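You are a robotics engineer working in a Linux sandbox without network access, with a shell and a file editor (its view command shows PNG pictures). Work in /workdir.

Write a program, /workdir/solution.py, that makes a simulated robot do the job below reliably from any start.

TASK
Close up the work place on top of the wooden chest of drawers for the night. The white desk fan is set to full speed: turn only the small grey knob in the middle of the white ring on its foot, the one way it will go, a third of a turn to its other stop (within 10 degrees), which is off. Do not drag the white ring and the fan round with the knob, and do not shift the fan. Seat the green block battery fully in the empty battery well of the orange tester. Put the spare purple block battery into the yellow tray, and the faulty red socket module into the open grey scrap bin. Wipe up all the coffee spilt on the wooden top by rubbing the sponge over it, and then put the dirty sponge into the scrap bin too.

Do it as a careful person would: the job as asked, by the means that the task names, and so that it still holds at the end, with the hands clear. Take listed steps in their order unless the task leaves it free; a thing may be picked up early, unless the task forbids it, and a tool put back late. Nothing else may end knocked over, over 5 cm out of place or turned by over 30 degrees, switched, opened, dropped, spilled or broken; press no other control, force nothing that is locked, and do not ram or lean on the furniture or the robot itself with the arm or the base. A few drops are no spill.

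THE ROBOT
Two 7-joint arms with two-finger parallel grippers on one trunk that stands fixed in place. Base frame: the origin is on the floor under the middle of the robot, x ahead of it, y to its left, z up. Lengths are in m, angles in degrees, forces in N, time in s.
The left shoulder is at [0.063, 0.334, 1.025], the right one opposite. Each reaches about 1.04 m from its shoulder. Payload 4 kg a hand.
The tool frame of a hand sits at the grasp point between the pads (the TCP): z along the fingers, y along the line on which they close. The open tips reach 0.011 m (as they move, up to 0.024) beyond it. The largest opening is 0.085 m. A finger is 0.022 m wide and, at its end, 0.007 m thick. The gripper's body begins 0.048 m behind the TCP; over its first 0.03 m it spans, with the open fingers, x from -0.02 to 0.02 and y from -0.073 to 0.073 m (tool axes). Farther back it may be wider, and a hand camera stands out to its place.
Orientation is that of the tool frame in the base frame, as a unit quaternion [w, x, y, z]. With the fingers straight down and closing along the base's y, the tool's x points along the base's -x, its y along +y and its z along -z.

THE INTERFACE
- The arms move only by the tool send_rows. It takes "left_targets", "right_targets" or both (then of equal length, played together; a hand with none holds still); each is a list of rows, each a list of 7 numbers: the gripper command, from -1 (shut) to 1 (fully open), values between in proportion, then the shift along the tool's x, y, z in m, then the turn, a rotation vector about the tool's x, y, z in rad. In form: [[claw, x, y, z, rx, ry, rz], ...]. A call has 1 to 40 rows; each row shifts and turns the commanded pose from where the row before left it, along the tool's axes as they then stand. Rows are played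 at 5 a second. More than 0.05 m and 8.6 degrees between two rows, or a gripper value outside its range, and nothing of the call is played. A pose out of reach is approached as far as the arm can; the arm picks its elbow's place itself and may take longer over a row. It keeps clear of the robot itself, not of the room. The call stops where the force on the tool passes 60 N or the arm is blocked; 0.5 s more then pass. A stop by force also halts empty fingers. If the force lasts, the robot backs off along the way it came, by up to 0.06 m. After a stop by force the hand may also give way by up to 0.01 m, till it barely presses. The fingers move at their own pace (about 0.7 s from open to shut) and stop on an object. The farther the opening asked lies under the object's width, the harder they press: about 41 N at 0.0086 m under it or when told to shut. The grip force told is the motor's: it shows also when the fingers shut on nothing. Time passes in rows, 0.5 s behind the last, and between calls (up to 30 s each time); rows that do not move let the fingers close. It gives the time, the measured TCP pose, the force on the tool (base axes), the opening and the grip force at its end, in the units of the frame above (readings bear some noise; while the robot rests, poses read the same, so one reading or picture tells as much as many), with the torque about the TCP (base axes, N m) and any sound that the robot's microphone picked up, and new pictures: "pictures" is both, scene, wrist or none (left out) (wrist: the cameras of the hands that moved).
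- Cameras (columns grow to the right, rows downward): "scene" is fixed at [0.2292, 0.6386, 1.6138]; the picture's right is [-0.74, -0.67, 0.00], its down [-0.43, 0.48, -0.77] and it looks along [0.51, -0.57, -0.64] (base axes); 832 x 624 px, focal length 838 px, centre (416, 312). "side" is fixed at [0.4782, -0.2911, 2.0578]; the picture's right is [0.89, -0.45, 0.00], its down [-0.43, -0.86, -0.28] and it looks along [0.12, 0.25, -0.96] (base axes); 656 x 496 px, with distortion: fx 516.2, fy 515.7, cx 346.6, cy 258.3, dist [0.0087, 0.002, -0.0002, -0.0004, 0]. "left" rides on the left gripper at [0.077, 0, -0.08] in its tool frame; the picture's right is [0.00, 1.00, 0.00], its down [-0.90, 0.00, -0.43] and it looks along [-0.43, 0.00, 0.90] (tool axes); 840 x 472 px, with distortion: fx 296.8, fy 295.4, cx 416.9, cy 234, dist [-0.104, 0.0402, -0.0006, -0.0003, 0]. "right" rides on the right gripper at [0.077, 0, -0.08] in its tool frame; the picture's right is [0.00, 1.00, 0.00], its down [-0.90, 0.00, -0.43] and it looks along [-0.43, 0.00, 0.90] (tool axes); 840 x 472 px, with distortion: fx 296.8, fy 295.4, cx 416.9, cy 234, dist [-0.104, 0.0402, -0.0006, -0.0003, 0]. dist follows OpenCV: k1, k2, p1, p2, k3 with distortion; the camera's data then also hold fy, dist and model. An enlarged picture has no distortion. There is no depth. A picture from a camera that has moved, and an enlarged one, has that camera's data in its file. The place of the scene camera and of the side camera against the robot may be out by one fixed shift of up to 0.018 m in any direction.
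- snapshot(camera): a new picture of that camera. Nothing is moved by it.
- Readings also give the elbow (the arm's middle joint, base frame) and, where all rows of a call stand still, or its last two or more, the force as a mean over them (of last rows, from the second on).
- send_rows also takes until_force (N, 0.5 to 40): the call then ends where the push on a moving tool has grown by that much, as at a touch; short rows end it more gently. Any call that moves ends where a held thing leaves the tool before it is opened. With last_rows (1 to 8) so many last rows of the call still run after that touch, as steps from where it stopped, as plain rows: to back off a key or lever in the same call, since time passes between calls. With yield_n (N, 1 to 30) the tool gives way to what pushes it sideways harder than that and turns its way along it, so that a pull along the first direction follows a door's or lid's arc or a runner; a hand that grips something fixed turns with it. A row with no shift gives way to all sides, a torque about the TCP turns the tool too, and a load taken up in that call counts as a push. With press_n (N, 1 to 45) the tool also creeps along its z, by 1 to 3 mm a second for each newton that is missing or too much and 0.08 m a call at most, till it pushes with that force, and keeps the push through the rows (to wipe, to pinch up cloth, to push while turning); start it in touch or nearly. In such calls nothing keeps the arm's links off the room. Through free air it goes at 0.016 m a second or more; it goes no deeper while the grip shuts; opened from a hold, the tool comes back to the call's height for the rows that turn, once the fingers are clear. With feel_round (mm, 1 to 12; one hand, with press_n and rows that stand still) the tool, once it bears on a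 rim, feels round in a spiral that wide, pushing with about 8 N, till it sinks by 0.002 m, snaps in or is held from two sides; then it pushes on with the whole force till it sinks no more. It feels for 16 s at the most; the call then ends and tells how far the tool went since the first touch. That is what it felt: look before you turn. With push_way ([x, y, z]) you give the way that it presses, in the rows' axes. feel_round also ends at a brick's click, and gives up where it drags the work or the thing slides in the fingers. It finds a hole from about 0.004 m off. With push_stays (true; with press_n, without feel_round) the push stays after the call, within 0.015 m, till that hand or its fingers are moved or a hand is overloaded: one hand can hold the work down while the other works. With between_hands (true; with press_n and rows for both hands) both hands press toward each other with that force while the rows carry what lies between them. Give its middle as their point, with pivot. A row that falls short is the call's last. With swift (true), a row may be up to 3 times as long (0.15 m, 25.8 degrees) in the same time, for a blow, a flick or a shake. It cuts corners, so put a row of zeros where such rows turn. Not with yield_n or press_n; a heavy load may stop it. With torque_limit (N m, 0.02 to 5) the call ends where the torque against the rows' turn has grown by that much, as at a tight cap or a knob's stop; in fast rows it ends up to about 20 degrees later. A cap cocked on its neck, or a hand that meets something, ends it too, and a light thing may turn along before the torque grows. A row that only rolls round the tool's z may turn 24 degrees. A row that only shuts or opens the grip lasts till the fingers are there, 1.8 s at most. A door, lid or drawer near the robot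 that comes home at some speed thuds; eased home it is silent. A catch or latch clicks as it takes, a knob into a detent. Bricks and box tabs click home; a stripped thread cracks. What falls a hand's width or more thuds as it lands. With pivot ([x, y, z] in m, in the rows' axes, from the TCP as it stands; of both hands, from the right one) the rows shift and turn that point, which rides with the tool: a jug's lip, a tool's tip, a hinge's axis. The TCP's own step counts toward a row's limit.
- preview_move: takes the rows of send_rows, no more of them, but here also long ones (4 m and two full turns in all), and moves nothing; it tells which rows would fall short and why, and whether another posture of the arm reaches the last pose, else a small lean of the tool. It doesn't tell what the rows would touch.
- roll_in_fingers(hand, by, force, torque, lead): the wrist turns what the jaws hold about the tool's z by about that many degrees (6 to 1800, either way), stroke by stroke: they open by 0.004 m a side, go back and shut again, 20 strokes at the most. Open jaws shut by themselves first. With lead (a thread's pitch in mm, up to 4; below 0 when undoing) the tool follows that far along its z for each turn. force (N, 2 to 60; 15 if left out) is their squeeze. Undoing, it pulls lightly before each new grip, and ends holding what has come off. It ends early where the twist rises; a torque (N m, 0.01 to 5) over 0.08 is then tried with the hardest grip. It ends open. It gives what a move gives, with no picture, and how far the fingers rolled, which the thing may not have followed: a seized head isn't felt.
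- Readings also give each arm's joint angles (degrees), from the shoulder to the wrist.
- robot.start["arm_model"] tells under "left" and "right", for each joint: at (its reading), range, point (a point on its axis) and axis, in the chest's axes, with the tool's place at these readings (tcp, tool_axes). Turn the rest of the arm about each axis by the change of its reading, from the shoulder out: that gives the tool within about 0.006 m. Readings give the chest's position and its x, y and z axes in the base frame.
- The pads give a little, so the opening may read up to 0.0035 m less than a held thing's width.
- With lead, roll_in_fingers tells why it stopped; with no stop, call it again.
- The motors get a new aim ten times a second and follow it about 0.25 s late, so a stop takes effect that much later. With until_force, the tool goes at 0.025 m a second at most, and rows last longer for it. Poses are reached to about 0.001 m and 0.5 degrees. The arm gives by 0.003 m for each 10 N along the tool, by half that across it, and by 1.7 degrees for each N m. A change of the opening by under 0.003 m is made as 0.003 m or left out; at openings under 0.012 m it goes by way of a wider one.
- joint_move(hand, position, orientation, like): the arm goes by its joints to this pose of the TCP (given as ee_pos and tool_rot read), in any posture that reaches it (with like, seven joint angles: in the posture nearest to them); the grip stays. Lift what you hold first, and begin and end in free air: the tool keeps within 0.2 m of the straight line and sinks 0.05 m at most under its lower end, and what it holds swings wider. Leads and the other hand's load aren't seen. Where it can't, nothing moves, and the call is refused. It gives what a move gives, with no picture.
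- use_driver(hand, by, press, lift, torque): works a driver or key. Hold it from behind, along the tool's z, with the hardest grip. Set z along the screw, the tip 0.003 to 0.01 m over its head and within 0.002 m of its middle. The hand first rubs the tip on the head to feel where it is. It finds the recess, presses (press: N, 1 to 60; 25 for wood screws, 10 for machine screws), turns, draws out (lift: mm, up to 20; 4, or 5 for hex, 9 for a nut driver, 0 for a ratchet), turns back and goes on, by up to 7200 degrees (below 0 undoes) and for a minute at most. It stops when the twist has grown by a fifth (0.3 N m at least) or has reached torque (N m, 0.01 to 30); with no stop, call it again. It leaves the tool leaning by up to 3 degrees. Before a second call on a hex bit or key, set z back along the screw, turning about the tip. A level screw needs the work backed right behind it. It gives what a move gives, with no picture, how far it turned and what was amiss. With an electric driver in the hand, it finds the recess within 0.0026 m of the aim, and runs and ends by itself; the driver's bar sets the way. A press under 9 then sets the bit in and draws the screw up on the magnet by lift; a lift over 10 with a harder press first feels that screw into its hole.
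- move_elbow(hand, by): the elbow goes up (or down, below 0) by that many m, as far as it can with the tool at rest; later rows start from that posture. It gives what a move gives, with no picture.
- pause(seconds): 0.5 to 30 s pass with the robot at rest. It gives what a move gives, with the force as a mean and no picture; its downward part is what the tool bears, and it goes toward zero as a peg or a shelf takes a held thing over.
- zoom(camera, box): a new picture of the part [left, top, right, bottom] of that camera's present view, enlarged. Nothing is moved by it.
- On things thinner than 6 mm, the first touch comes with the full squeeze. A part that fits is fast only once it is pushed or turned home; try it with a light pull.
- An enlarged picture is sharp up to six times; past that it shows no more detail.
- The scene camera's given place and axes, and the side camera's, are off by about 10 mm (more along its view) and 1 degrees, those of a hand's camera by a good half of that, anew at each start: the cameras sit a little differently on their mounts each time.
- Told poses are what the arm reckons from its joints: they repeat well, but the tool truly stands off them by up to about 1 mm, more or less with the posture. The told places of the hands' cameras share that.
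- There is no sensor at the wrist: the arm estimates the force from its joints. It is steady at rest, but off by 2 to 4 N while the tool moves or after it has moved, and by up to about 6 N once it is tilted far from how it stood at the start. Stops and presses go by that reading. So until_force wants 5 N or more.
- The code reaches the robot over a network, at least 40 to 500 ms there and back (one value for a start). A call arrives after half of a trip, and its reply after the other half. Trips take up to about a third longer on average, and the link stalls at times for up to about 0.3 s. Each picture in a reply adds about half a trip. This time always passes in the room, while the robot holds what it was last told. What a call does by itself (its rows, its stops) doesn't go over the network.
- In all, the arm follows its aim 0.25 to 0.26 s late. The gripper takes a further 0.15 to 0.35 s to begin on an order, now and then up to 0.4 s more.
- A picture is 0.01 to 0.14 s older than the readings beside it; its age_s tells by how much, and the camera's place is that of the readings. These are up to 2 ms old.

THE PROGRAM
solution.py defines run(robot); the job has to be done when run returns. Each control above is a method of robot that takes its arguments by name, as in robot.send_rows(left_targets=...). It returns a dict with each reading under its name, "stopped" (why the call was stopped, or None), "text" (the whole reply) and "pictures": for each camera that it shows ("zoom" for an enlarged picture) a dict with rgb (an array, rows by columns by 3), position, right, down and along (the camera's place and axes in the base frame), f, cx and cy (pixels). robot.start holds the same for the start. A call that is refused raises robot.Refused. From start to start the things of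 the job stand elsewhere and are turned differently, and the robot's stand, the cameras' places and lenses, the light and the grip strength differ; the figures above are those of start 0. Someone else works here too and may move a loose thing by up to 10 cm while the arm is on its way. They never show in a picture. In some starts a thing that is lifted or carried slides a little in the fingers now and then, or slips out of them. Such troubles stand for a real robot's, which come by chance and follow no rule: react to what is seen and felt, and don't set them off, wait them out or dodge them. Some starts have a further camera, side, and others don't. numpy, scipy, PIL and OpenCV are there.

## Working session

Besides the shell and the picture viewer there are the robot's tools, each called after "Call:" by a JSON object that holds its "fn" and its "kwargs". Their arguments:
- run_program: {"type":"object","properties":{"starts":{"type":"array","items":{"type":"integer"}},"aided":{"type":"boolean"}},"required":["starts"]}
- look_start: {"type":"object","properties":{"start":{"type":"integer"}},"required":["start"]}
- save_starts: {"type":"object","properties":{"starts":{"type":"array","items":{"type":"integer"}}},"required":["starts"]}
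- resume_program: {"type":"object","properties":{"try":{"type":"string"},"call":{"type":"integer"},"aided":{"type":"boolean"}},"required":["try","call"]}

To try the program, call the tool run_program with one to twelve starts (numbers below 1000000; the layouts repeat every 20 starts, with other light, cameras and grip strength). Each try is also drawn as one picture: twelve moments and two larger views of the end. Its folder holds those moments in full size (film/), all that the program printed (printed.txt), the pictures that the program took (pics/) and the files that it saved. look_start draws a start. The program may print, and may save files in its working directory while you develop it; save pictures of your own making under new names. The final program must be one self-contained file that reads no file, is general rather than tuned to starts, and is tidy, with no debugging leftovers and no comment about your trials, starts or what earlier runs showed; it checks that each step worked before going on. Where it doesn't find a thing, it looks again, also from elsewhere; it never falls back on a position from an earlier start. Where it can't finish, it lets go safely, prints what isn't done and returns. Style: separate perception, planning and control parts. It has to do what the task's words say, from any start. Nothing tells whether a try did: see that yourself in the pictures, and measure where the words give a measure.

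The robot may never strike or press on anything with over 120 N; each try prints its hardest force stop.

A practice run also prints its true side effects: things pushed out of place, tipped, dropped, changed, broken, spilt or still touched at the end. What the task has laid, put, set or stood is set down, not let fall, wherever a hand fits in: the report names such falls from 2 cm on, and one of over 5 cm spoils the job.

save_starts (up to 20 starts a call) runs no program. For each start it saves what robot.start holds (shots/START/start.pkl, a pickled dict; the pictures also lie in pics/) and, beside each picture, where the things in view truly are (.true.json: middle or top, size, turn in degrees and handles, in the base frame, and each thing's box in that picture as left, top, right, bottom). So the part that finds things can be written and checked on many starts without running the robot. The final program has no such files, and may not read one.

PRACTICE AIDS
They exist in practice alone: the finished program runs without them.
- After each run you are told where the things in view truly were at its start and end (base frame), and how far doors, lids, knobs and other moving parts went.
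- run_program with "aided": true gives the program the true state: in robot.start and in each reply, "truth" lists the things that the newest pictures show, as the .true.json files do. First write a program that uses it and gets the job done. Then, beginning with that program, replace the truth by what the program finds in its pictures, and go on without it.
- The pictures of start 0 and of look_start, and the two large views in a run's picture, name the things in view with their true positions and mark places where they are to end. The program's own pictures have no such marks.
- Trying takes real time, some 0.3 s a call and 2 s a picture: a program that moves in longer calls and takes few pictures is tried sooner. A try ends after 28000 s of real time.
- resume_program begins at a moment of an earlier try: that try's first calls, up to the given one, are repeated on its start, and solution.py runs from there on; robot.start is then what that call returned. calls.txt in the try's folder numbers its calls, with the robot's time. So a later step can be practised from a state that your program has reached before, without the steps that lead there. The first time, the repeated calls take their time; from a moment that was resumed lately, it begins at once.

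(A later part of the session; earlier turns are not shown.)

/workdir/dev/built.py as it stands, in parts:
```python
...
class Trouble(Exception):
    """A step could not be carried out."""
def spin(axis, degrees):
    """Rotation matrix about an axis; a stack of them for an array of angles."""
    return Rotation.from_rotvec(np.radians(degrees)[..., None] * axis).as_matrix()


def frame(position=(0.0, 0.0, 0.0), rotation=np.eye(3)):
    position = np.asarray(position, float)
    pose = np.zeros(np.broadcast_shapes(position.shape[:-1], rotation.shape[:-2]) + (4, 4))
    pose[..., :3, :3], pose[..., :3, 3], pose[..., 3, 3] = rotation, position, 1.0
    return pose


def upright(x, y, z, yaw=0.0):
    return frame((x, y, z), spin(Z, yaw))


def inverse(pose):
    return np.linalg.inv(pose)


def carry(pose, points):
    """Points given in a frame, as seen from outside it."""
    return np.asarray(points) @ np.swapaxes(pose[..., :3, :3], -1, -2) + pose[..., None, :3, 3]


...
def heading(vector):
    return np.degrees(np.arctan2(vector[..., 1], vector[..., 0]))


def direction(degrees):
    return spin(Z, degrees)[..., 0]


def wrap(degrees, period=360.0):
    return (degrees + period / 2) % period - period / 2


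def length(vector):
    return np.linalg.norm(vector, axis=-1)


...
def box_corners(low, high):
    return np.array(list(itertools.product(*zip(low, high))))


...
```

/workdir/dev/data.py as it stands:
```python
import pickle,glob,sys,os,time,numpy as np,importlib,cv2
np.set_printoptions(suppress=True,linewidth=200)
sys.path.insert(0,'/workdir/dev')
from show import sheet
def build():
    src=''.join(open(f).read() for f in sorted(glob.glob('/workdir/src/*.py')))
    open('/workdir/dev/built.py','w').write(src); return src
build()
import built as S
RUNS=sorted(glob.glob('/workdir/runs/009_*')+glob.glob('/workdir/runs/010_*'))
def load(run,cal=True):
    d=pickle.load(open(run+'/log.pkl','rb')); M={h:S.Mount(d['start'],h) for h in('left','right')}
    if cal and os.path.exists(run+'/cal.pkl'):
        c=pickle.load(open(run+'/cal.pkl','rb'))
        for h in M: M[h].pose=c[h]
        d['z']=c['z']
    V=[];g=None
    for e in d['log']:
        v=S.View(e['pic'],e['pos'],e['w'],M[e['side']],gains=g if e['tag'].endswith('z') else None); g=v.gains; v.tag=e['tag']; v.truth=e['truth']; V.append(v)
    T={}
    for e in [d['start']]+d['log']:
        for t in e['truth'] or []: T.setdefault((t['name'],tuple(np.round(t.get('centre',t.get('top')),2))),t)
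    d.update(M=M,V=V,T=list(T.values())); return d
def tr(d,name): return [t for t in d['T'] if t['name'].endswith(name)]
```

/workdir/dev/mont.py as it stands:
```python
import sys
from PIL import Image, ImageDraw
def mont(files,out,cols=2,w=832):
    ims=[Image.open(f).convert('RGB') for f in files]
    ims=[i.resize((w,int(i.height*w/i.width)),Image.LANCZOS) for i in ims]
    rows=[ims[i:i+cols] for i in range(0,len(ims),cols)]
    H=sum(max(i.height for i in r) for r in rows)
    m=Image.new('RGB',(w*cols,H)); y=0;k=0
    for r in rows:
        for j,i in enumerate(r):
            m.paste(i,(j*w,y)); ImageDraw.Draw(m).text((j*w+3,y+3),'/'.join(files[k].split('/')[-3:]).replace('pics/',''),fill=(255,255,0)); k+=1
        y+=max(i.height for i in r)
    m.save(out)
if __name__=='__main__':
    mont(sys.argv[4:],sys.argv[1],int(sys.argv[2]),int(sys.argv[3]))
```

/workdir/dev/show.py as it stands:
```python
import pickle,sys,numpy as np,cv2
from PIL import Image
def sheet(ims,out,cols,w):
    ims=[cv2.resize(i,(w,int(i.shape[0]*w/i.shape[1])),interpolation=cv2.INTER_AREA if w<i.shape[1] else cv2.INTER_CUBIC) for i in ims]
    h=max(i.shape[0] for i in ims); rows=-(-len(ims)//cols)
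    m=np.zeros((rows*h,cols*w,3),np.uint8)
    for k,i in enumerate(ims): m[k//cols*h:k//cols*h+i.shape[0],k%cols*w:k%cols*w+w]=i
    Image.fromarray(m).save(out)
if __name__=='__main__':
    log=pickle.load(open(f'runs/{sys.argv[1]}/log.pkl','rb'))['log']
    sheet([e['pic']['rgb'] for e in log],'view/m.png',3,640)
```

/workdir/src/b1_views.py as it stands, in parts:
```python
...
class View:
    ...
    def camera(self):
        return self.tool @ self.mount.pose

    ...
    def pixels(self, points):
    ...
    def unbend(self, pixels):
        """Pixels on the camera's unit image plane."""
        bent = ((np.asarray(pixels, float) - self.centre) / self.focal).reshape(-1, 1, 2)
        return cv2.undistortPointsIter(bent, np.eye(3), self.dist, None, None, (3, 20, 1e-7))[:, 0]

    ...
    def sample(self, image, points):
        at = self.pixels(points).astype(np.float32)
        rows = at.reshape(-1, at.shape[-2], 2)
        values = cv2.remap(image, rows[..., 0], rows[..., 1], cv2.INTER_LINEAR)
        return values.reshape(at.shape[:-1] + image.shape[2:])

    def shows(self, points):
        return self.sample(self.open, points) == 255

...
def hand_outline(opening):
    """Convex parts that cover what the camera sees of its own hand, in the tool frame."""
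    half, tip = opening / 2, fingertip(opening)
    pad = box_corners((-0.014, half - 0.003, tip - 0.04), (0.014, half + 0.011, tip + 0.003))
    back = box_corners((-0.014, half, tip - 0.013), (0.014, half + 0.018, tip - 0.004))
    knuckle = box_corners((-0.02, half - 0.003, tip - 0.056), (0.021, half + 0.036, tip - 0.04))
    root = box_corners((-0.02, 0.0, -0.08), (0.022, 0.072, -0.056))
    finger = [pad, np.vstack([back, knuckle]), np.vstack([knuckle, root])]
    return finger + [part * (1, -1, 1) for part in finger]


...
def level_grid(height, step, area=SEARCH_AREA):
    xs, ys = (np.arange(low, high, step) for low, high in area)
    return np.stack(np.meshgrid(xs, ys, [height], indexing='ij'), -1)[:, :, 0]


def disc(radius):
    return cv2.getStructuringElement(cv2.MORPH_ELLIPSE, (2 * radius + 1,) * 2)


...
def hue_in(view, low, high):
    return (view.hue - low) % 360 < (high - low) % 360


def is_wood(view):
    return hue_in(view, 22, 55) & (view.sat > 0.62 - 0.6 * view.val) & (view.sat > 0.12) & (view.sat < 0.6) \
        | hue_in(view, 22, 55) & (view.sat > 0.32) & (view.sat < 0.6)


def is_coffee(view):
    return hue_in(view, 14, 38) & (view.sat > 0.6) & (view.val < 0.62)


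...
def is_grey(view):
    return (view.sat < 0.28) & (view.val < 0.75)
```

View /workdir/view/m.png

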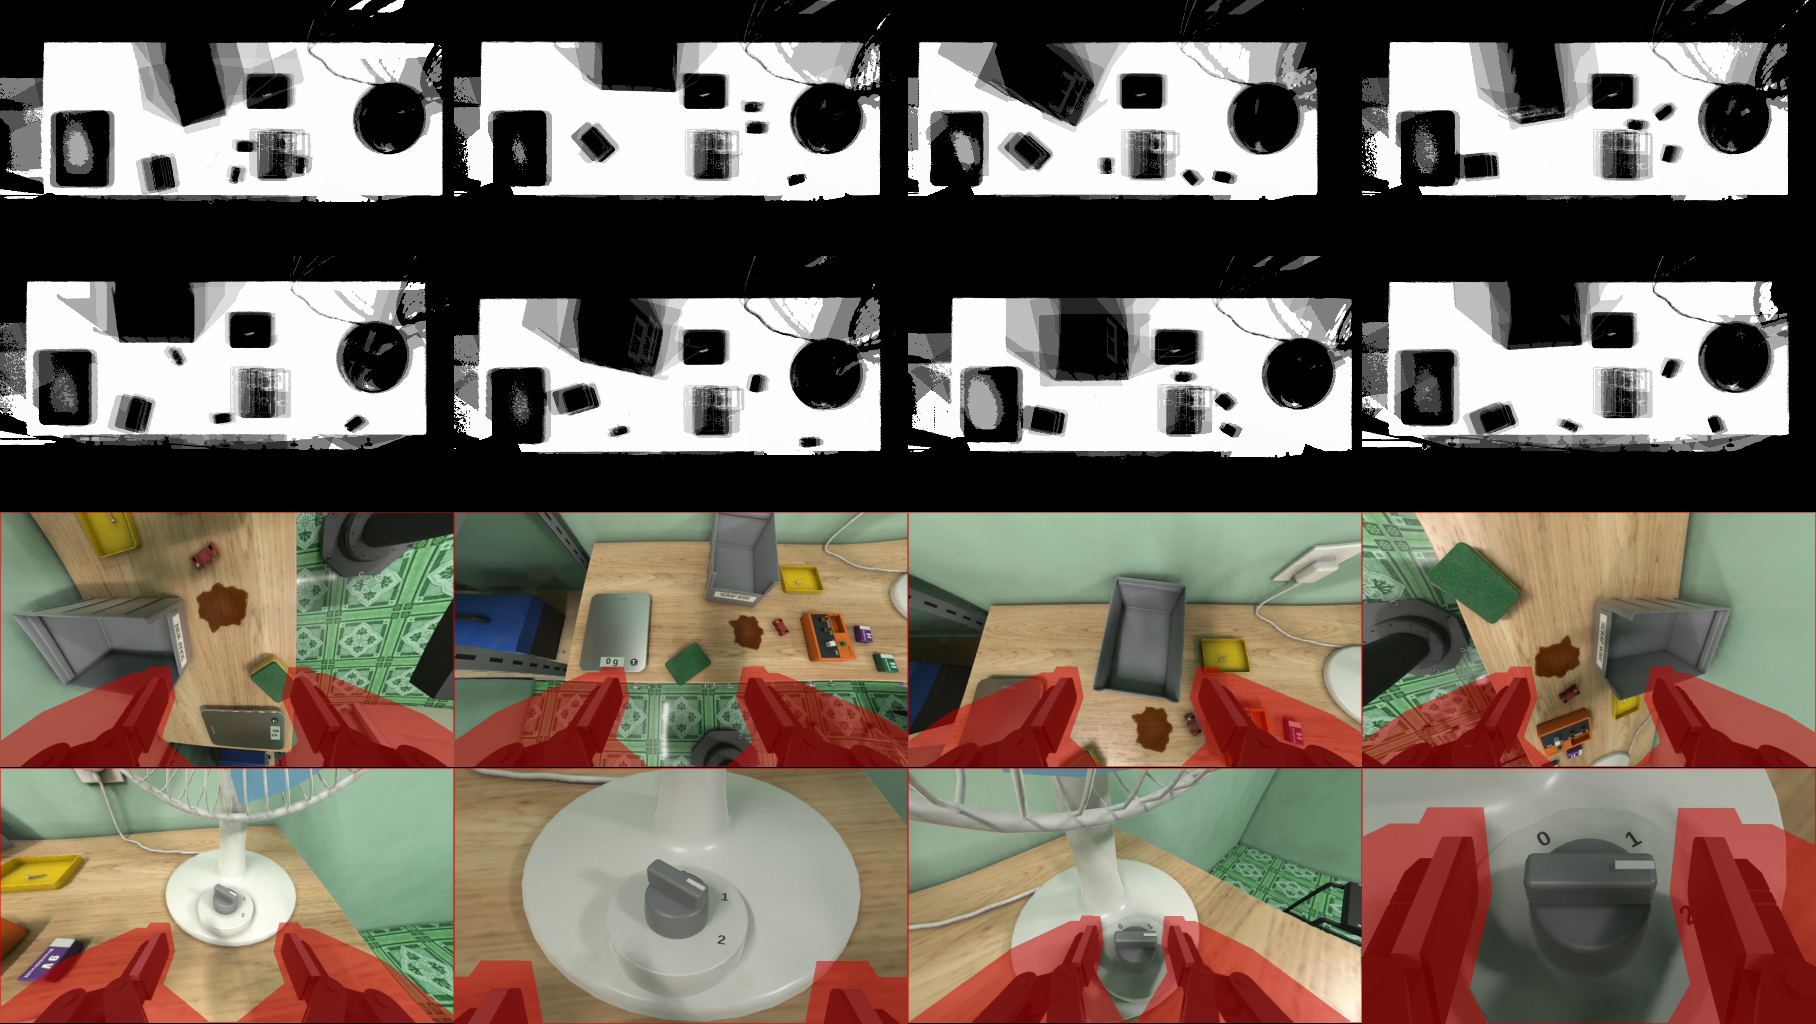

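```bash
cd /workdir; python3 - <<'E'
s=open('src/b1_views.py').read()
a=s.index("    pad = box_corners((-0.014"); b=s.index("    return finger + [")
s=s[:a]+'''    pad = box_corners((-0.0125, half - 0.0015, tip - 0.04), (0.0125, half + 0.009, tip + 0.001))
    back = box_corners((-0.012, half + 0.006, tip - 0.03), (0.012, half + 0.016, tip - 0.01))
    knuckle = box_corners((-0.019, half + 0.002, tip - 0.056), (0.019, half + 0.031, tip - 0.044))
    root = box_corners((-0.02, 0.0, -0.08), (0.021, 0.062, -0.06))
    finger = [np.vstack([pad, back]), np.vstack([back, knuckle]), np.vstack([knuckle, root])]
'''+s[b:]
a=s.index("def is_wood"); b=s.index("def is_coffee")
s=s[:a]+'''def is_wood(view):
    least = np.clip(0.62 - 0.6 * view.val, 0.12, 0.32)
    return hue_in(view, 22, 55) & (view.sat > least) & (view.sat < 0.6)


'''+s[b:]
open('src/b1_views.py','w').write(s)
E
cat > src/b2_things.py <<'E'


# ---- Silhouettes and models ----

BEARINGS = direction(np.arange(48) * 7.5)[:, :2]


def slab(low, high, rounding=0.0):
    """Outline points of a box whose upright edges are rounded."""
    inset = np.array([rounding, rounding, 0.0])
    corners = box_corners(low + inset, high - inset)
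    outward = heading(np.sign(corners - corners.mean(axis=0)))
    return (corners[:, None] + rounding * direction(outward[:, None] + (-45, -15, 15, 45))).reshape(-1, 3)


@dataclass(frozen=True)
class Kind:
    """What a thing looks like. Its frame lies in the middle of its bounding box."""
    name: str
    size: tuple
    colour: object
    outline: np.ndarray = field(compare=False)
    tolerance: float = 0.002


BATTERY_SIZE = (0.048, 0.026, 0.017)
BATTERY_WRAP = slab((-0.012, -0.013, -0.0085), (0.024, 0.013, 0.0085), 0.001)
GREEN = Kind('green battery', BATTERY_SIZE, is_green, BATTERY_WRAP)
PURPLE = Kind('purple battery', BATTERY_SIZE, is_purple, BATTERY_WRAP)
MODULE = Kind('red module', (0.045, 0.022, 0.019), is_red,
              slab((-0.0225, -0.011, -0.0095), (0.0225, 0.011, 0.007), 0.003))
SPONGE = Kind('sponge', (0.09, 0.06, 0.032), is_green,
              slab((-0.045, -0.03, 0.008), (0.045, 0.03, 0.016), 0.008), 0.003)
TRAY = Kind('tray', (0.12, 0.09, 0.016), is_yellow, slab((-0.06, -0.045, -0.008), (0.06, 0.045, 0.008), 0.008))
TESTER = Kind('tester', (0.13, 0.096, 0.035), is_orange,
              slab((-0.065, -0.048, -0.0175), (0.065, 0.048, 0.0175), 0.005))
BIN = Kind('scrap bin', (0.15, 0.235, 0.125), is_grey,
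           slab((-0.075, -0.1175, -0.0625), (0.075, 0.1175, 0.0625), 0.003), 0.006)
PANEL = slab((-0.06, -0.043, 0.0175), (0.06, 0.006, 0.018))


@dataclass
class Silhouette:
    """How far a blob reaches along each bearing, and where it may go on unseen."""
    view: View
    reach: np.ndarray
    cut: np.ndarray

    def misfit(self, points):
        gap = (self.view.flat(points) @ BEARINGS.T).max(axis=0) - self.reach
        distance = length(points.mean(axis=0) - self.view.eye)
        depth = (points.mean(axis=0) - self.view.eye) @ self.view.camera[:3, 2]
        return np.where(self.cut, 0.3 * np.minimum(gap, 0), gap) * depth * depth / distance


def region(view, points, margin=0.0):
    """The part of a picture that the hull of some points covers, widened by a margin."""
    mask = np.zeros(view.open.shape, np.uint8)
    local = carry(inverse(view.camera), points)
    if local[:, 2].min() > 0.02:
        hull = cv2.convexHull(view.flat(points).astype(np.float32))[:, 0]
        rim = np.linspace(hull, np.roll(hull, 1, axis=0), 5).reshape(-1, 1, 2)
        rim = (rim + margin / local[:, 2].mean() * BEARINGS[::4]).reshape(-1, 2)
        outline = view.pixels(carry(view.camera, np.column_stack([rim, np.ones(len(rim))])))
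        cv2.fillConvexPoly(mask, cv2.convexHull(np.clip(outline, -9000, 9000).astype(np.int32)), 1)
    return mask > 0


def silhouette(view, mask, points, margin, known):
    """The blob of a colour mask where a thing is expected; known tells where the mask counts."""
    expected = region(view, points)
    usable = (region(view, points, margin) & known & (view.open > 0)).astype(np.uint8)
    blob = cv2.morphologyEx(usable & mask, cv2.MORPH_OPEN, np.ones((2, 2), np.uint8), anchor=(0, 0))
    blob = np.roll(blob, (1, 1), (0, 1))
    count, labels, stats, _ = cv2.connectedComponentsWithStats(blob)
    inside = np.bincount(labels[expected], minlength=count)
    keep = (inside > 0.4 * stats[:, cv2.CC_STAT_AREA]) & (inside > 0.02 * inside[1:].sum())
    keep[0] = False
    if inside[keep].sum() < max(25, 0.2 * expected.sum()):
        return None
    contours, _ = cv2.findContours(keep[labels].astype(np.uint8), cv2.RETR_EXTERNAL, cv2.CHAIN_APPROX_NONE)
    rim = np.vstack(contours)[:, 0]
    along = view.unbend(rim) @ BEARINGS.T
    pixel = 1 / view.focal[0]
    at_edge = cv2.erode(usable, np.ones((5, 5)))[rim[:, 1], rim[:, 0]] == 0
    reach = along.max(axis=0)
    cut = along[at_edge].max(axis=0, initial=-np.inf) > reach - 0.7 * pixel
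    return Silhouette(view, reach + 0.35 * pixel, cut)


def fit(parts, place, freedom=3):
    """The pose place(x) that fits outlines to their silhouettes best, and the misfit left."""
    def misfit(x):
        pose = place(x)
        return np.concatenate([shape.misfit(carry(pose, outline)) for outline, shape in parts])

    found = least_squares(misfit, np.zeros(freedom), x_scale=0.01, loss='soft_l1', f_scale=0.0008, max_nfev=25)
    whole = ~np.concatenate([shape.cut for _, shape in parts])
    left = np.minimum(np.abs(found.fun), 0.012)
    return place(found.x), left.sum() / whole.sum() if whole.sum() >= 16 else np.inf


def sliding(pose):
    """Poses that a thing can take by sliding and turning on a level top."""
    return lambda x: frame(pose[:3, 3] + (x[0], x[1], 0), spin(Z, 1500 * x[2]) @ pose[:3, :3])


@dataclass
class Table:
    height: float
    low: np.ndarray
    high: np.ndarray

    def grid(self, above, step):
        return level_grid(self.height + above, step, list(zip(self.low - 0.01, self.high + 0.01)))

    def seen_in(self, view):
        """The pixels that have the table's top behind them."""
        top = box_corners((*self.low, 0), (*self.high, 0))[[0, 2, 6, 4]] + self.height * Z
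        rim = np.concatenate([np.linspace(a, b, 60) for a, b in zip(top, np.roll(top, -1, axis=0))])
        flat = view.flat(rim)
        ahead = np.column_stack([flat / np.maximum(1, length(flat) / 3)[:, None], np.ones(len(rim))])
        mask = np.zeros(view.open.shape, np.uint8)
        return cv2.fillPoly(mask, [view.pixels(carry(view.camera, ahead)).astype(np.int32)], 1) > 0


def votes(views, masks, grid):
    """For each grid point, the share of the views on it in which it has a colour."""
    seen = [view.shows(grid) for view in views]
    hits = sum(shown * view.sample(mask.astype(np.float32), grid) for view, mask, shown in zip(views, masks, seen))
    return (hits / np.maximum(sum(seen), 1)).astype(np.float32)


def peaks(score, grid, least, apart, count=3):
    score, found = score.copy(), []
    while len(found) < count and score.max() > least:
        found.append(grid[np.unravel_index(score.argmax(), score.shape)])
        score[length(grid - found[-1]) < apart] = 0
    return found


def find_table(views, height):
    grid = level_grid(height, 0.003)
    wood = votes(views, [is_wood(view) | is_coffee(view) for view in views], grid) > 0.78
    wood = cv2.morphologyEx(wood.astype(np.uint8), cv2.MORPH_OPEN, disc(3))
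    _, labels, stats, _ = cv2.connectedComponentsWithStats(wood)
    if len(stats) < 2:
        raise Trouble('the wooden top was not found')
    top = labels == 1 + stats[1:, cv2.CC_STAT_AREA].argmax()
    rows, columns = (np.flatnonzero(line > 0.35 * line.max()) for line in (top.sum(1), top.sum(0)))
    return Table(height, grid[rows[0], columns[0], :2], grid[rows[-1], columns[-1], :2])


def refine(kind, views, masks, known, poses, margins):
    """Fits a thing from the best of some first guesses; gives its pose and the misfit."""
    hull = np.vstack([carry(pose, kind.outline) for pose in poses])
    best = poses[0], np.inf
    for margin in margins:
        shapes = [silhouette(view, mask, hull, margin, where) for view, mask, where in zip(views, masks, known)]
        parts = [(kind.outline, shape) for shape in shapes if shape]
        if not parts:
            return best[0], np.inf
        best = min((fit(parts, sliding(pose)) for pose in poses), key=lambda result: result[1])
        poses, hull = [best[0]], carry(best[0], kind.outline)
    return best


def resting(kind, spot, level, rotation):
    """The pose of a thing that lies on a level with its coloured part over a spot."""
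    rise = np.abs(rotation[2]) @ kind.size / 2
    middle = rotation @ kind.outline.mean(axis=0)
    return frame((spot[0] - middle[0], spot[1] - middle[1], level + rise), rotation)


def locate(kind, views, table, ignore=()):
    """Searches the whole top for a thing; ignore holds outlines of things of like colour."""
    known = [table.seen_in(view) for view in views]
    masks = [kind.colour(view) & where for view, where in zip(views, known)]
    for mask, view in zip(masks, views):
        for points in ignore:
            mask &= ~region(view, points, 0.004)
    grid = table.grid(kind.size[2] / 2 + kind.outline[:, 2].mean(), 0.003)
    span = np.sqrt(kind.size[0] * kind.size[1])
    score = cv2.GaussianBlur(votes(views, masks, grid), (0, 0), span / 4 / 0.003)
    results = []
    for spot in peaks(score, grid, 0.25, span):
        poses = [resting(kind, spot, table.height, spin(Z, yaw)) for yaw in (0, 45, 90, 135)]
        results.append(refine(kind, views, masks, known, poses, (0.01, 0.008, 0.005)))
    return min(results, key=lambda result: result[1], default=(None, np.inf))
E
cat > dev/t4.py <<'E'
from data import *
def err(pose,ts,per=180):
    if pose is None: return 'none'
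    t=min(ts,key=lambda t:np.linalg.norm(t['centre']-pose[:3,3]))
    y=t.get('yaw'); 
    if y is None: c=np.array(t['corners']); e=c[1]-c[0]; e2=c[2]-c[1]; y=S.heading(e if S.length(e)>S.length(e2) else e2)
    e=(pose[:3,3]-t['centre'])*1000
    return f"{e[0]:5.1f} {e[1]:5.1f} {S.wrap(S.heading(pose[:,0])-y,per):5.1f}"
if __name__=='__main__':
  for r in RUNS:
    d=load(r); V=[v for v in d['V'] if v.tag=='s']; t=time.time(); T=S.find_table(V,d['z']); o=[]; P={}
    for k,n in((S.SPONGE,'sponge'),(S.TESTER,'tester'),(S.TRAY,'tray'),(S.BIN,'bin'),(S.MODULE,'module'),(S.PURPLE,'battery'),(S.GREEN,'battery')):
        p,c=S.locate(k,V,T,[S.carry(P['sponge'],S.SPONGE.outline)] if k is S.GREEN else []); P[n]=p
        o.append(f"{err(p,[t for t in tr(d,n) if 'centre' in t])} ({c*1000:.1f})")
    print(r[-3:],np.round(T.low,3),np.round(T.high,3),round(time.time()-t),'|'.join(o))
E
cd dev; python3 t4.py
```

```text
Traceback (most recent call last):
  File "/workdir/dev/t4.py", line 1, in <module>
    from data import *
  File "/workdir/dev/data.py", line 9, in <module>
    import built as S
  File "/workdir/dev/built.py", line 424, in <module>
    BATTERY_WRAP = slab((-0.012, -0.013, -0.0085), (0.024, 0.013, 0.0085), 0.001)
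  File "/workdir/dev/built.py", line 410, in slab
    return (corners[:, None] + rounding * direction(outward[:, None] + (-45, -15, 15, 45))).reshape(-1, 3)
                                          ~~~~~~~~~^^^^^^^^^^^^^^^^^^^^^^^^^^^^^^^^^^^^^^^
  File "/workdir/dev/built.py", line 66, in direction
    return spin(Z, degrees)[..., 0]
           ~~~~^^^^^^^^^^^^
  File "/workdir/dev/built.py", line 29, in spin
    return Rotation.from_rotvec(np.radians(degrees)[..., None] * axis).as_matrix()
           ~~~~~~~~~~~~~~~~~~~~^^^^^^^^^^^^^^^^^^^^^^^^^^^^^^^^^^^^^^^
  File "scipy/spatial/transform/_rotation.pyx", line 1280, in scipy.spatial.transform._rotation.Rotation.from_rotvec
ValueError: Expected `rot_vec` to have shape (3,) or (N, 3), got (8, 4, 3)
```

```bash
cd /workdir; python3 - <<'E'
s=open('src/a_geometry.py').read()
s=s.replace("""    return spin(Z, degrees)[..., 0]
""","""    angle = np.radians(degrees)
    return np.stack([np.cos(angle), np.sin(angle), np.zeros_like(angle)], -1)
""")
open('src/a_geometry.py','w').write(s)
E
cd dev; python3 t4.py
```

```text
101 [ 0.538 -0.644] [0.991 0.553] 2   0.2   0.3  -0.1 (1.1)| -0.2  -1.0   0.2 (1.3)|  0.1  -0.5   0.3 (2.3)| 14.2  -1.6  -2.6 (4.0)| -0.6  -0.0   0.0 (1.0)| -0.6  -0.2   0.3 (2.1)| -0.8   0.9  -1.9 (2.8)
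102 [ 0.586 -0.596] [1.033 0.598] 2   0.5  -0.3  -0.3 (1.0)|  0.1  -0.8   0.3 (1.3)|  0.2  -0.4   0.3 (1.6)|  9.4   2.9  -0.8 (2.1)| -0.8  -0.3  -0.8 (0.9)|  7.9  -3.9   1.1 (1.4)| -9.8  -4.5   4.5 (1.9)
103 [ 0.538 -0.593] [0.991 0.595] 2   0.3   0.2  -0.7 (1.0)|  0.3  -0.1  -0.3 (1.6)|  0.5  -0.2   0.0 (1.5)| 10.1   3.1  -2.0 (1.8)|  0.4  -0.7   0.2 (1.6)| -1.1  -9.8   6.3 (1.4)| -0.8   1.9   2.8 (1.7)
104 [ 0.538 -0.596] [0.988 0.595] 2   0.2  -0.7  -0.0 (0.7)| -0.4  -0.6   0.1 (1.5)| -1.4  -0.5   0.2 (1.8)| 11.0   2.4   2.2 (4.7)| -1.3  -0.6  -0.8 (0.9)|  0.7  -0.8   0.4 (2.0)|-13.1   1.0  -2.4 (2.1)
105 [ 0.538 -0.545] [0.991 0.646] 2   0.1  -0.9  -0.9 (1.1)|  1.1  -0.9   0.3 (1.9)|  0.6  -0.5  -0.1 (1.3)|  9.0   3.8   0.6 (4.6)|  0.1  -0.9   0.1 (1.2)| -0.6  -0.4  -0.0 (1.9)| -8.4 -11.4  -1.4 (3.0)
106 [ 0.586 -0.596] [1.042 0.601] 2   0.5   1.1   0.4 (1.0)|  0.5  -0.5  -0.0 (1.3)|  1.6  -0.6   0.2 (1.0)| 12.0   2.8  -1.8 (2.0)| -0.1  -1.1   2.2 (1.6)|  5.1  -9.9   4.3 (2.2)| -2.9  -0.3  -2.3 (2.5)
108 [ 0.538 -0.596] [0.991 0.598] 2   0.2  -0.4   1.1 (1.8)|  1.2  -0.4  -0.0 (1.5)|  0.4  -0.3   0.1 (1.4)| 11.8   0.9  -2.9 (4.4)|  0.2  -0.6  -0.1 (1.2)|  0.3  -1.6   0.0 (2.3)| 10.2  -3.1  -4.7 (2.5)
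109 [ 0.538 -0.548] [0.994 0.439] 2   0.6   0.4   0.1 (1.1)|  1.2  -1.2   0.1 (1.3)|  1.7  -0.5   0.1 (0.9)| 10.0   6.2  -0.4 (3.1)| -0.6   0.4   0.5 (0.7)| -2.4   0.3  -6.9 (1.9)|  1.2  -1.1   0.1 (2.7)
110 [ 0.586 -0.593] [1.042 0.598] 2   0.3   0.5   0.1 (1.1)|  0.6   0.1   0.0 (1.5)|  1.1   0.3   0.1 (1.0)| 10.2   0.2  -0.6 (3.3)|  0.6   0.3   0.4 (1.2)|  6.6  -9.5  -0.5 (3.2)|  0.7  -0.2  -0.6 (2.3)
114 [ 0.586 -0.596] [0.994 0.598] 2   0.3   0.1  -1.0 (0.9)|  0.1  -1.0  -0.0 (1.6)|  0.8  -1.2   0.2 (1.1)| 11.2   2.5  -0.2 (3.0)| -0.3  -1.1   1.0 (1.4)|  9.0  -1.6  -5.1 (2.3)| -9.8  -3.7  -0.9 (2.2)
115 [ 0.535 -0.596] [0.925 0.604] 2  -1.4   2.7   0.9 (1.0)|  0.4   0.1   0.1 (1.3)|  0.6   1.4   0.2 (1.1)| 12.0   8.0  -0.2 (4.3)| -1.8   1.5   1.3 (1.5)|  2.9   0.4   0.7 (2.1)|  1.3 -11.1   0.3 (1.4)
116 [ 0.538 -0.593] [0.925 0.595] 2   0.2  -0.5  -0.2 (1.0)|  0.3  -0.5  -0.2 (1.5)| -0.2  -0.3  -0.1 (1.1)| 10.1  -0.9   0.6 (2.5)| -0.1  -0.2   1.0 (1.8)|  9.6   1.7  -6.2 (2.5)| -2.2 -10.6   4.2 (2.0)
118 [ 0.538 -0.647] [0.991 0.55 ] 2   0.3   0.1   0.5 (1.3)|  0.4  -1.9  -0.2 (1.5)|  1.3  -1.6  -0.3 (1.4)| 10.4   2.5  -0.2 (5.3)|  0.1  -1.9  -1.0 (1.3)| -2.5  -1.9  -3.4 (2.4)| -7.5 -11.5   2.7 (2.1)
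119 [ 0.538 -0.644] [0.991 0.547] 2  -0.6  -0.2   1.0 (1.1)|  0.3  -1.1   0.4 (1.6)| -0.4  -0.5   0.4 (1.3)|  9.0   3.4  -0.1 (2.6)| -0.7  -0.1   0.7 (1.6)| -0.4  -1.3   0.3 (3.1)|-11.0  -3.3   4.4 (2.2)
```

```bash
cd /workdir/dev; cat > t5.py <<'E'
from data import *
def draw(im,v,pose,size,col=(255,0,0)):
    c=S.carry(pose,S.box_corners(-np.array(size)/2,np.array(size)/2))
    for i in range(8):
        for b in(1,2,4):
            if not i&b: cv2.polylines(im,[np.round(v.pixels(np.linspace(c[i],c[i|b],12))*8).astype(np.int32)],False,col,1,cv2.LINE_AA,3)
if __name__=='__main__':
  ims=[]
  for r in (RUNS[3],RUNS[10],RUNS[11]):
    d=load(r); t=tr(d,'bin')[0]
    for v in [d['V'][k] for k in (0,2,6)]:
        im=v.rgb.copy(); m=S.is_grey(v); cs,_=cv2.findContours(m.astype(np.uint8),cv2.RETR_LIST,cv2.CHAIN_APPROX_NONE); cv2.drawContours(im,[c for c in cs if len(c)>60],-1,(0,0,255),1)
        draw(im,v,S.upright(*t['centre'],t['yaw']),t['size']); u=int(np.clip(v.pixels(np.array(t['centre']))[0][0] if 0 else v.pixels(np.array([t['centre']]))[0,0]-240,0,360)); ims.append(im[:400,u:u+480])
  sheet(ims,'../view/m.png',3,620)
E
python3 t5.py
```

```text
(no output)
```

View /workdir/view/m.png

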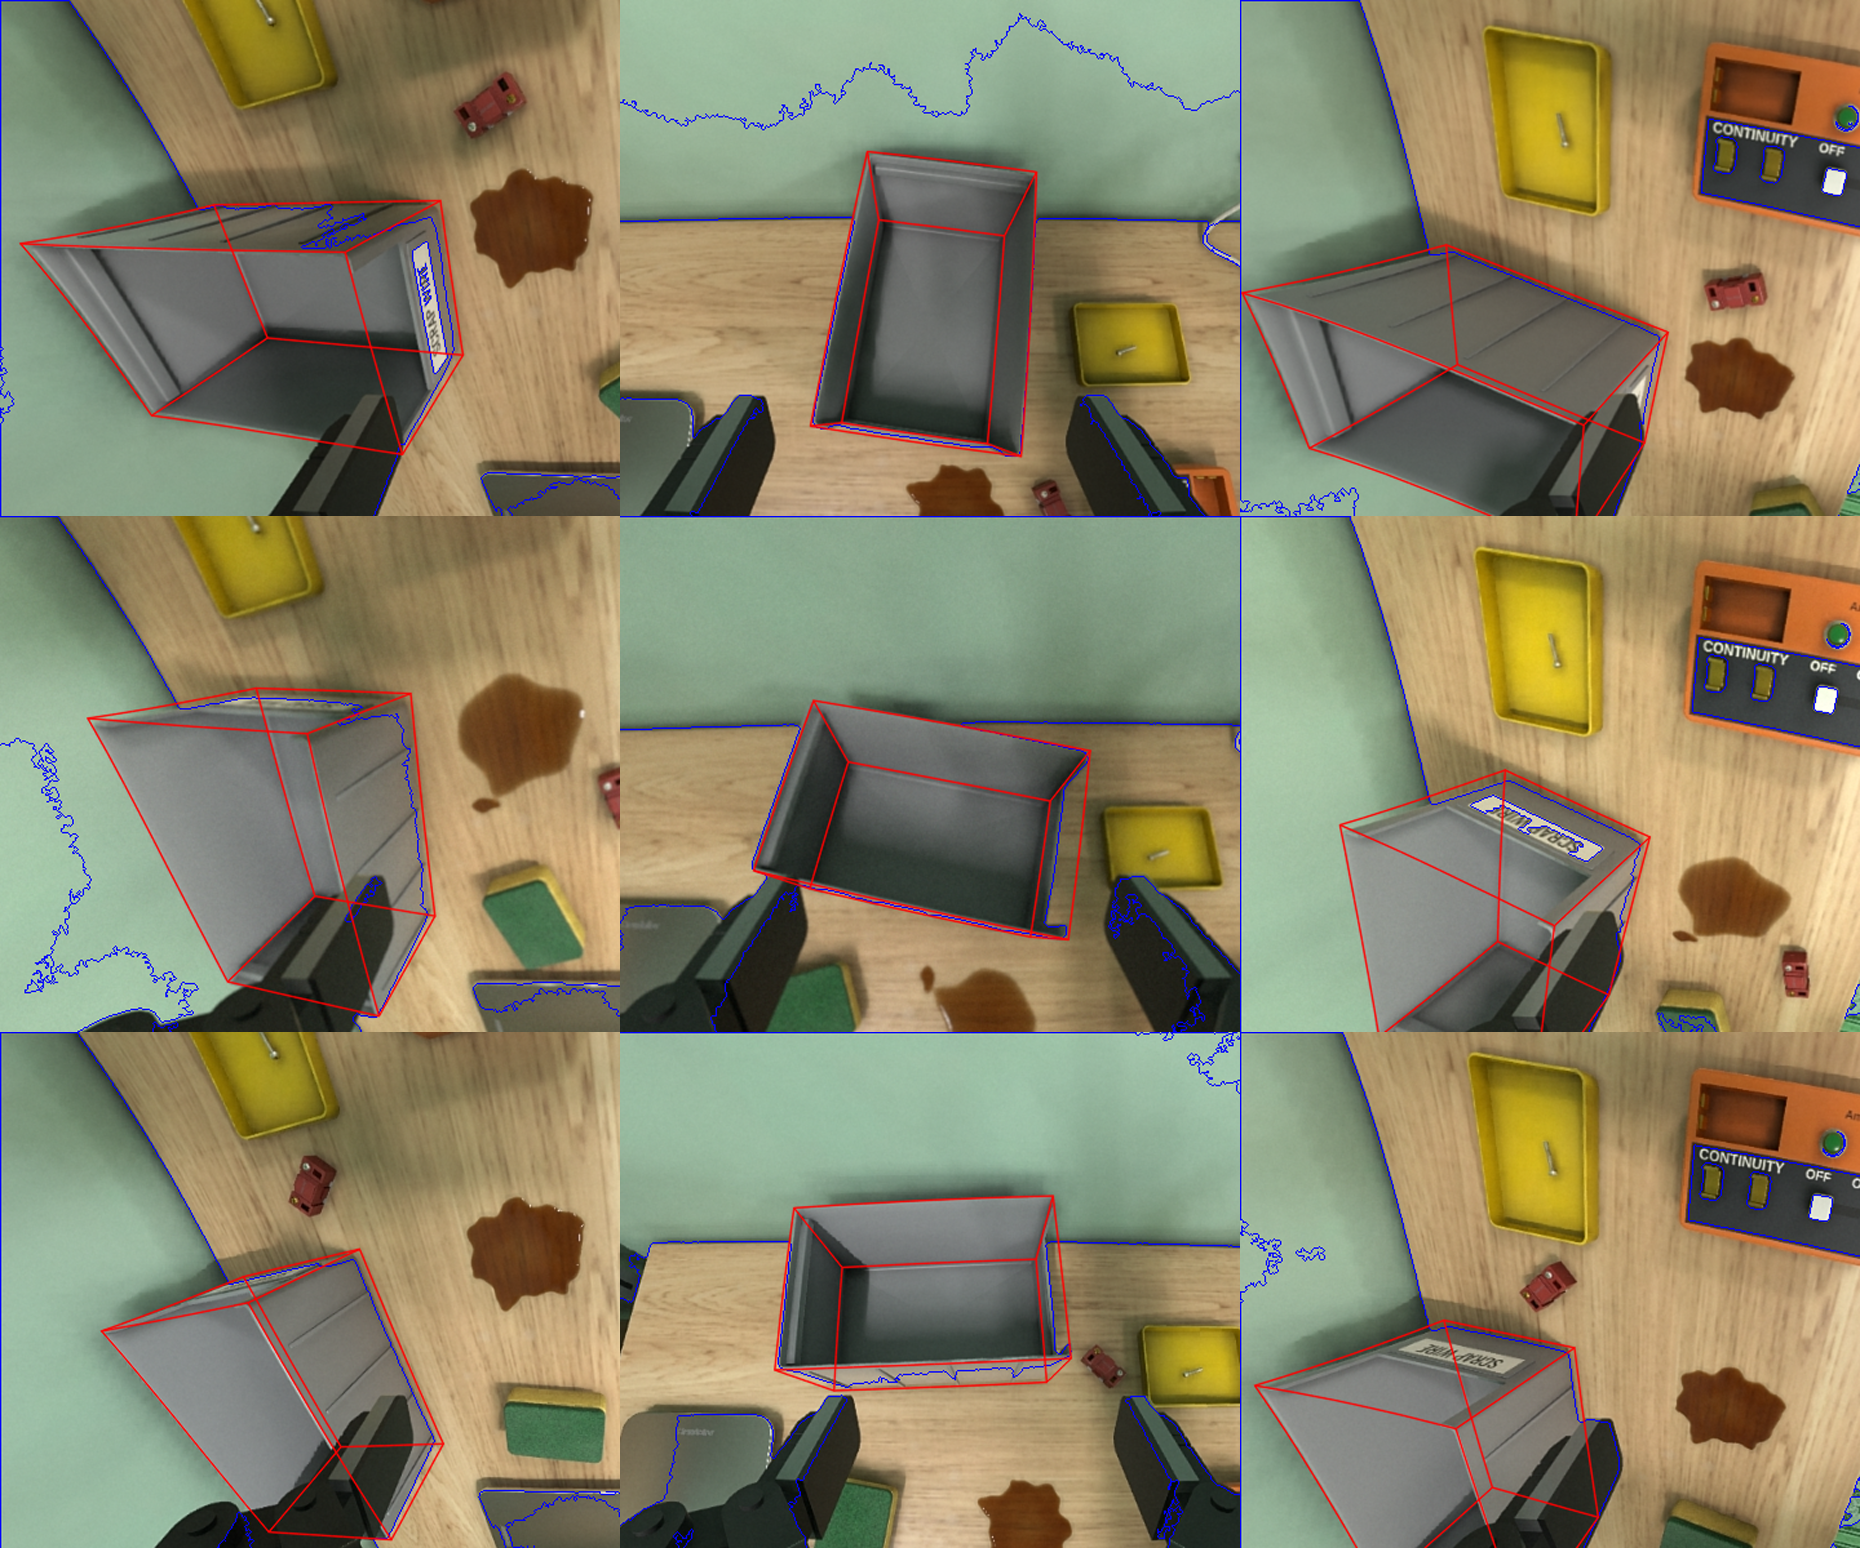

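```bash
cd /workdir; ls runs/006_start0/pics/*zoom.png runs/007_start0/pics/*zoom.png | tr '\n' ' '; python3 dev/mont.py view/m.png 3 560 $(ls runs/006_start0/pics/*zoom.png | tail -5) $(ls runs/007_start0/pics/*zoom.png | tail -4)
```

```text
runs/006_start0/pics/007_zoom.png runs/006_start0/pics/018_zoom.png runs/006_start0/pics/036_zoom.png runs/007_start0/pics/043_zoom.png runs/007_start0/pics/048_zoom.png 
```

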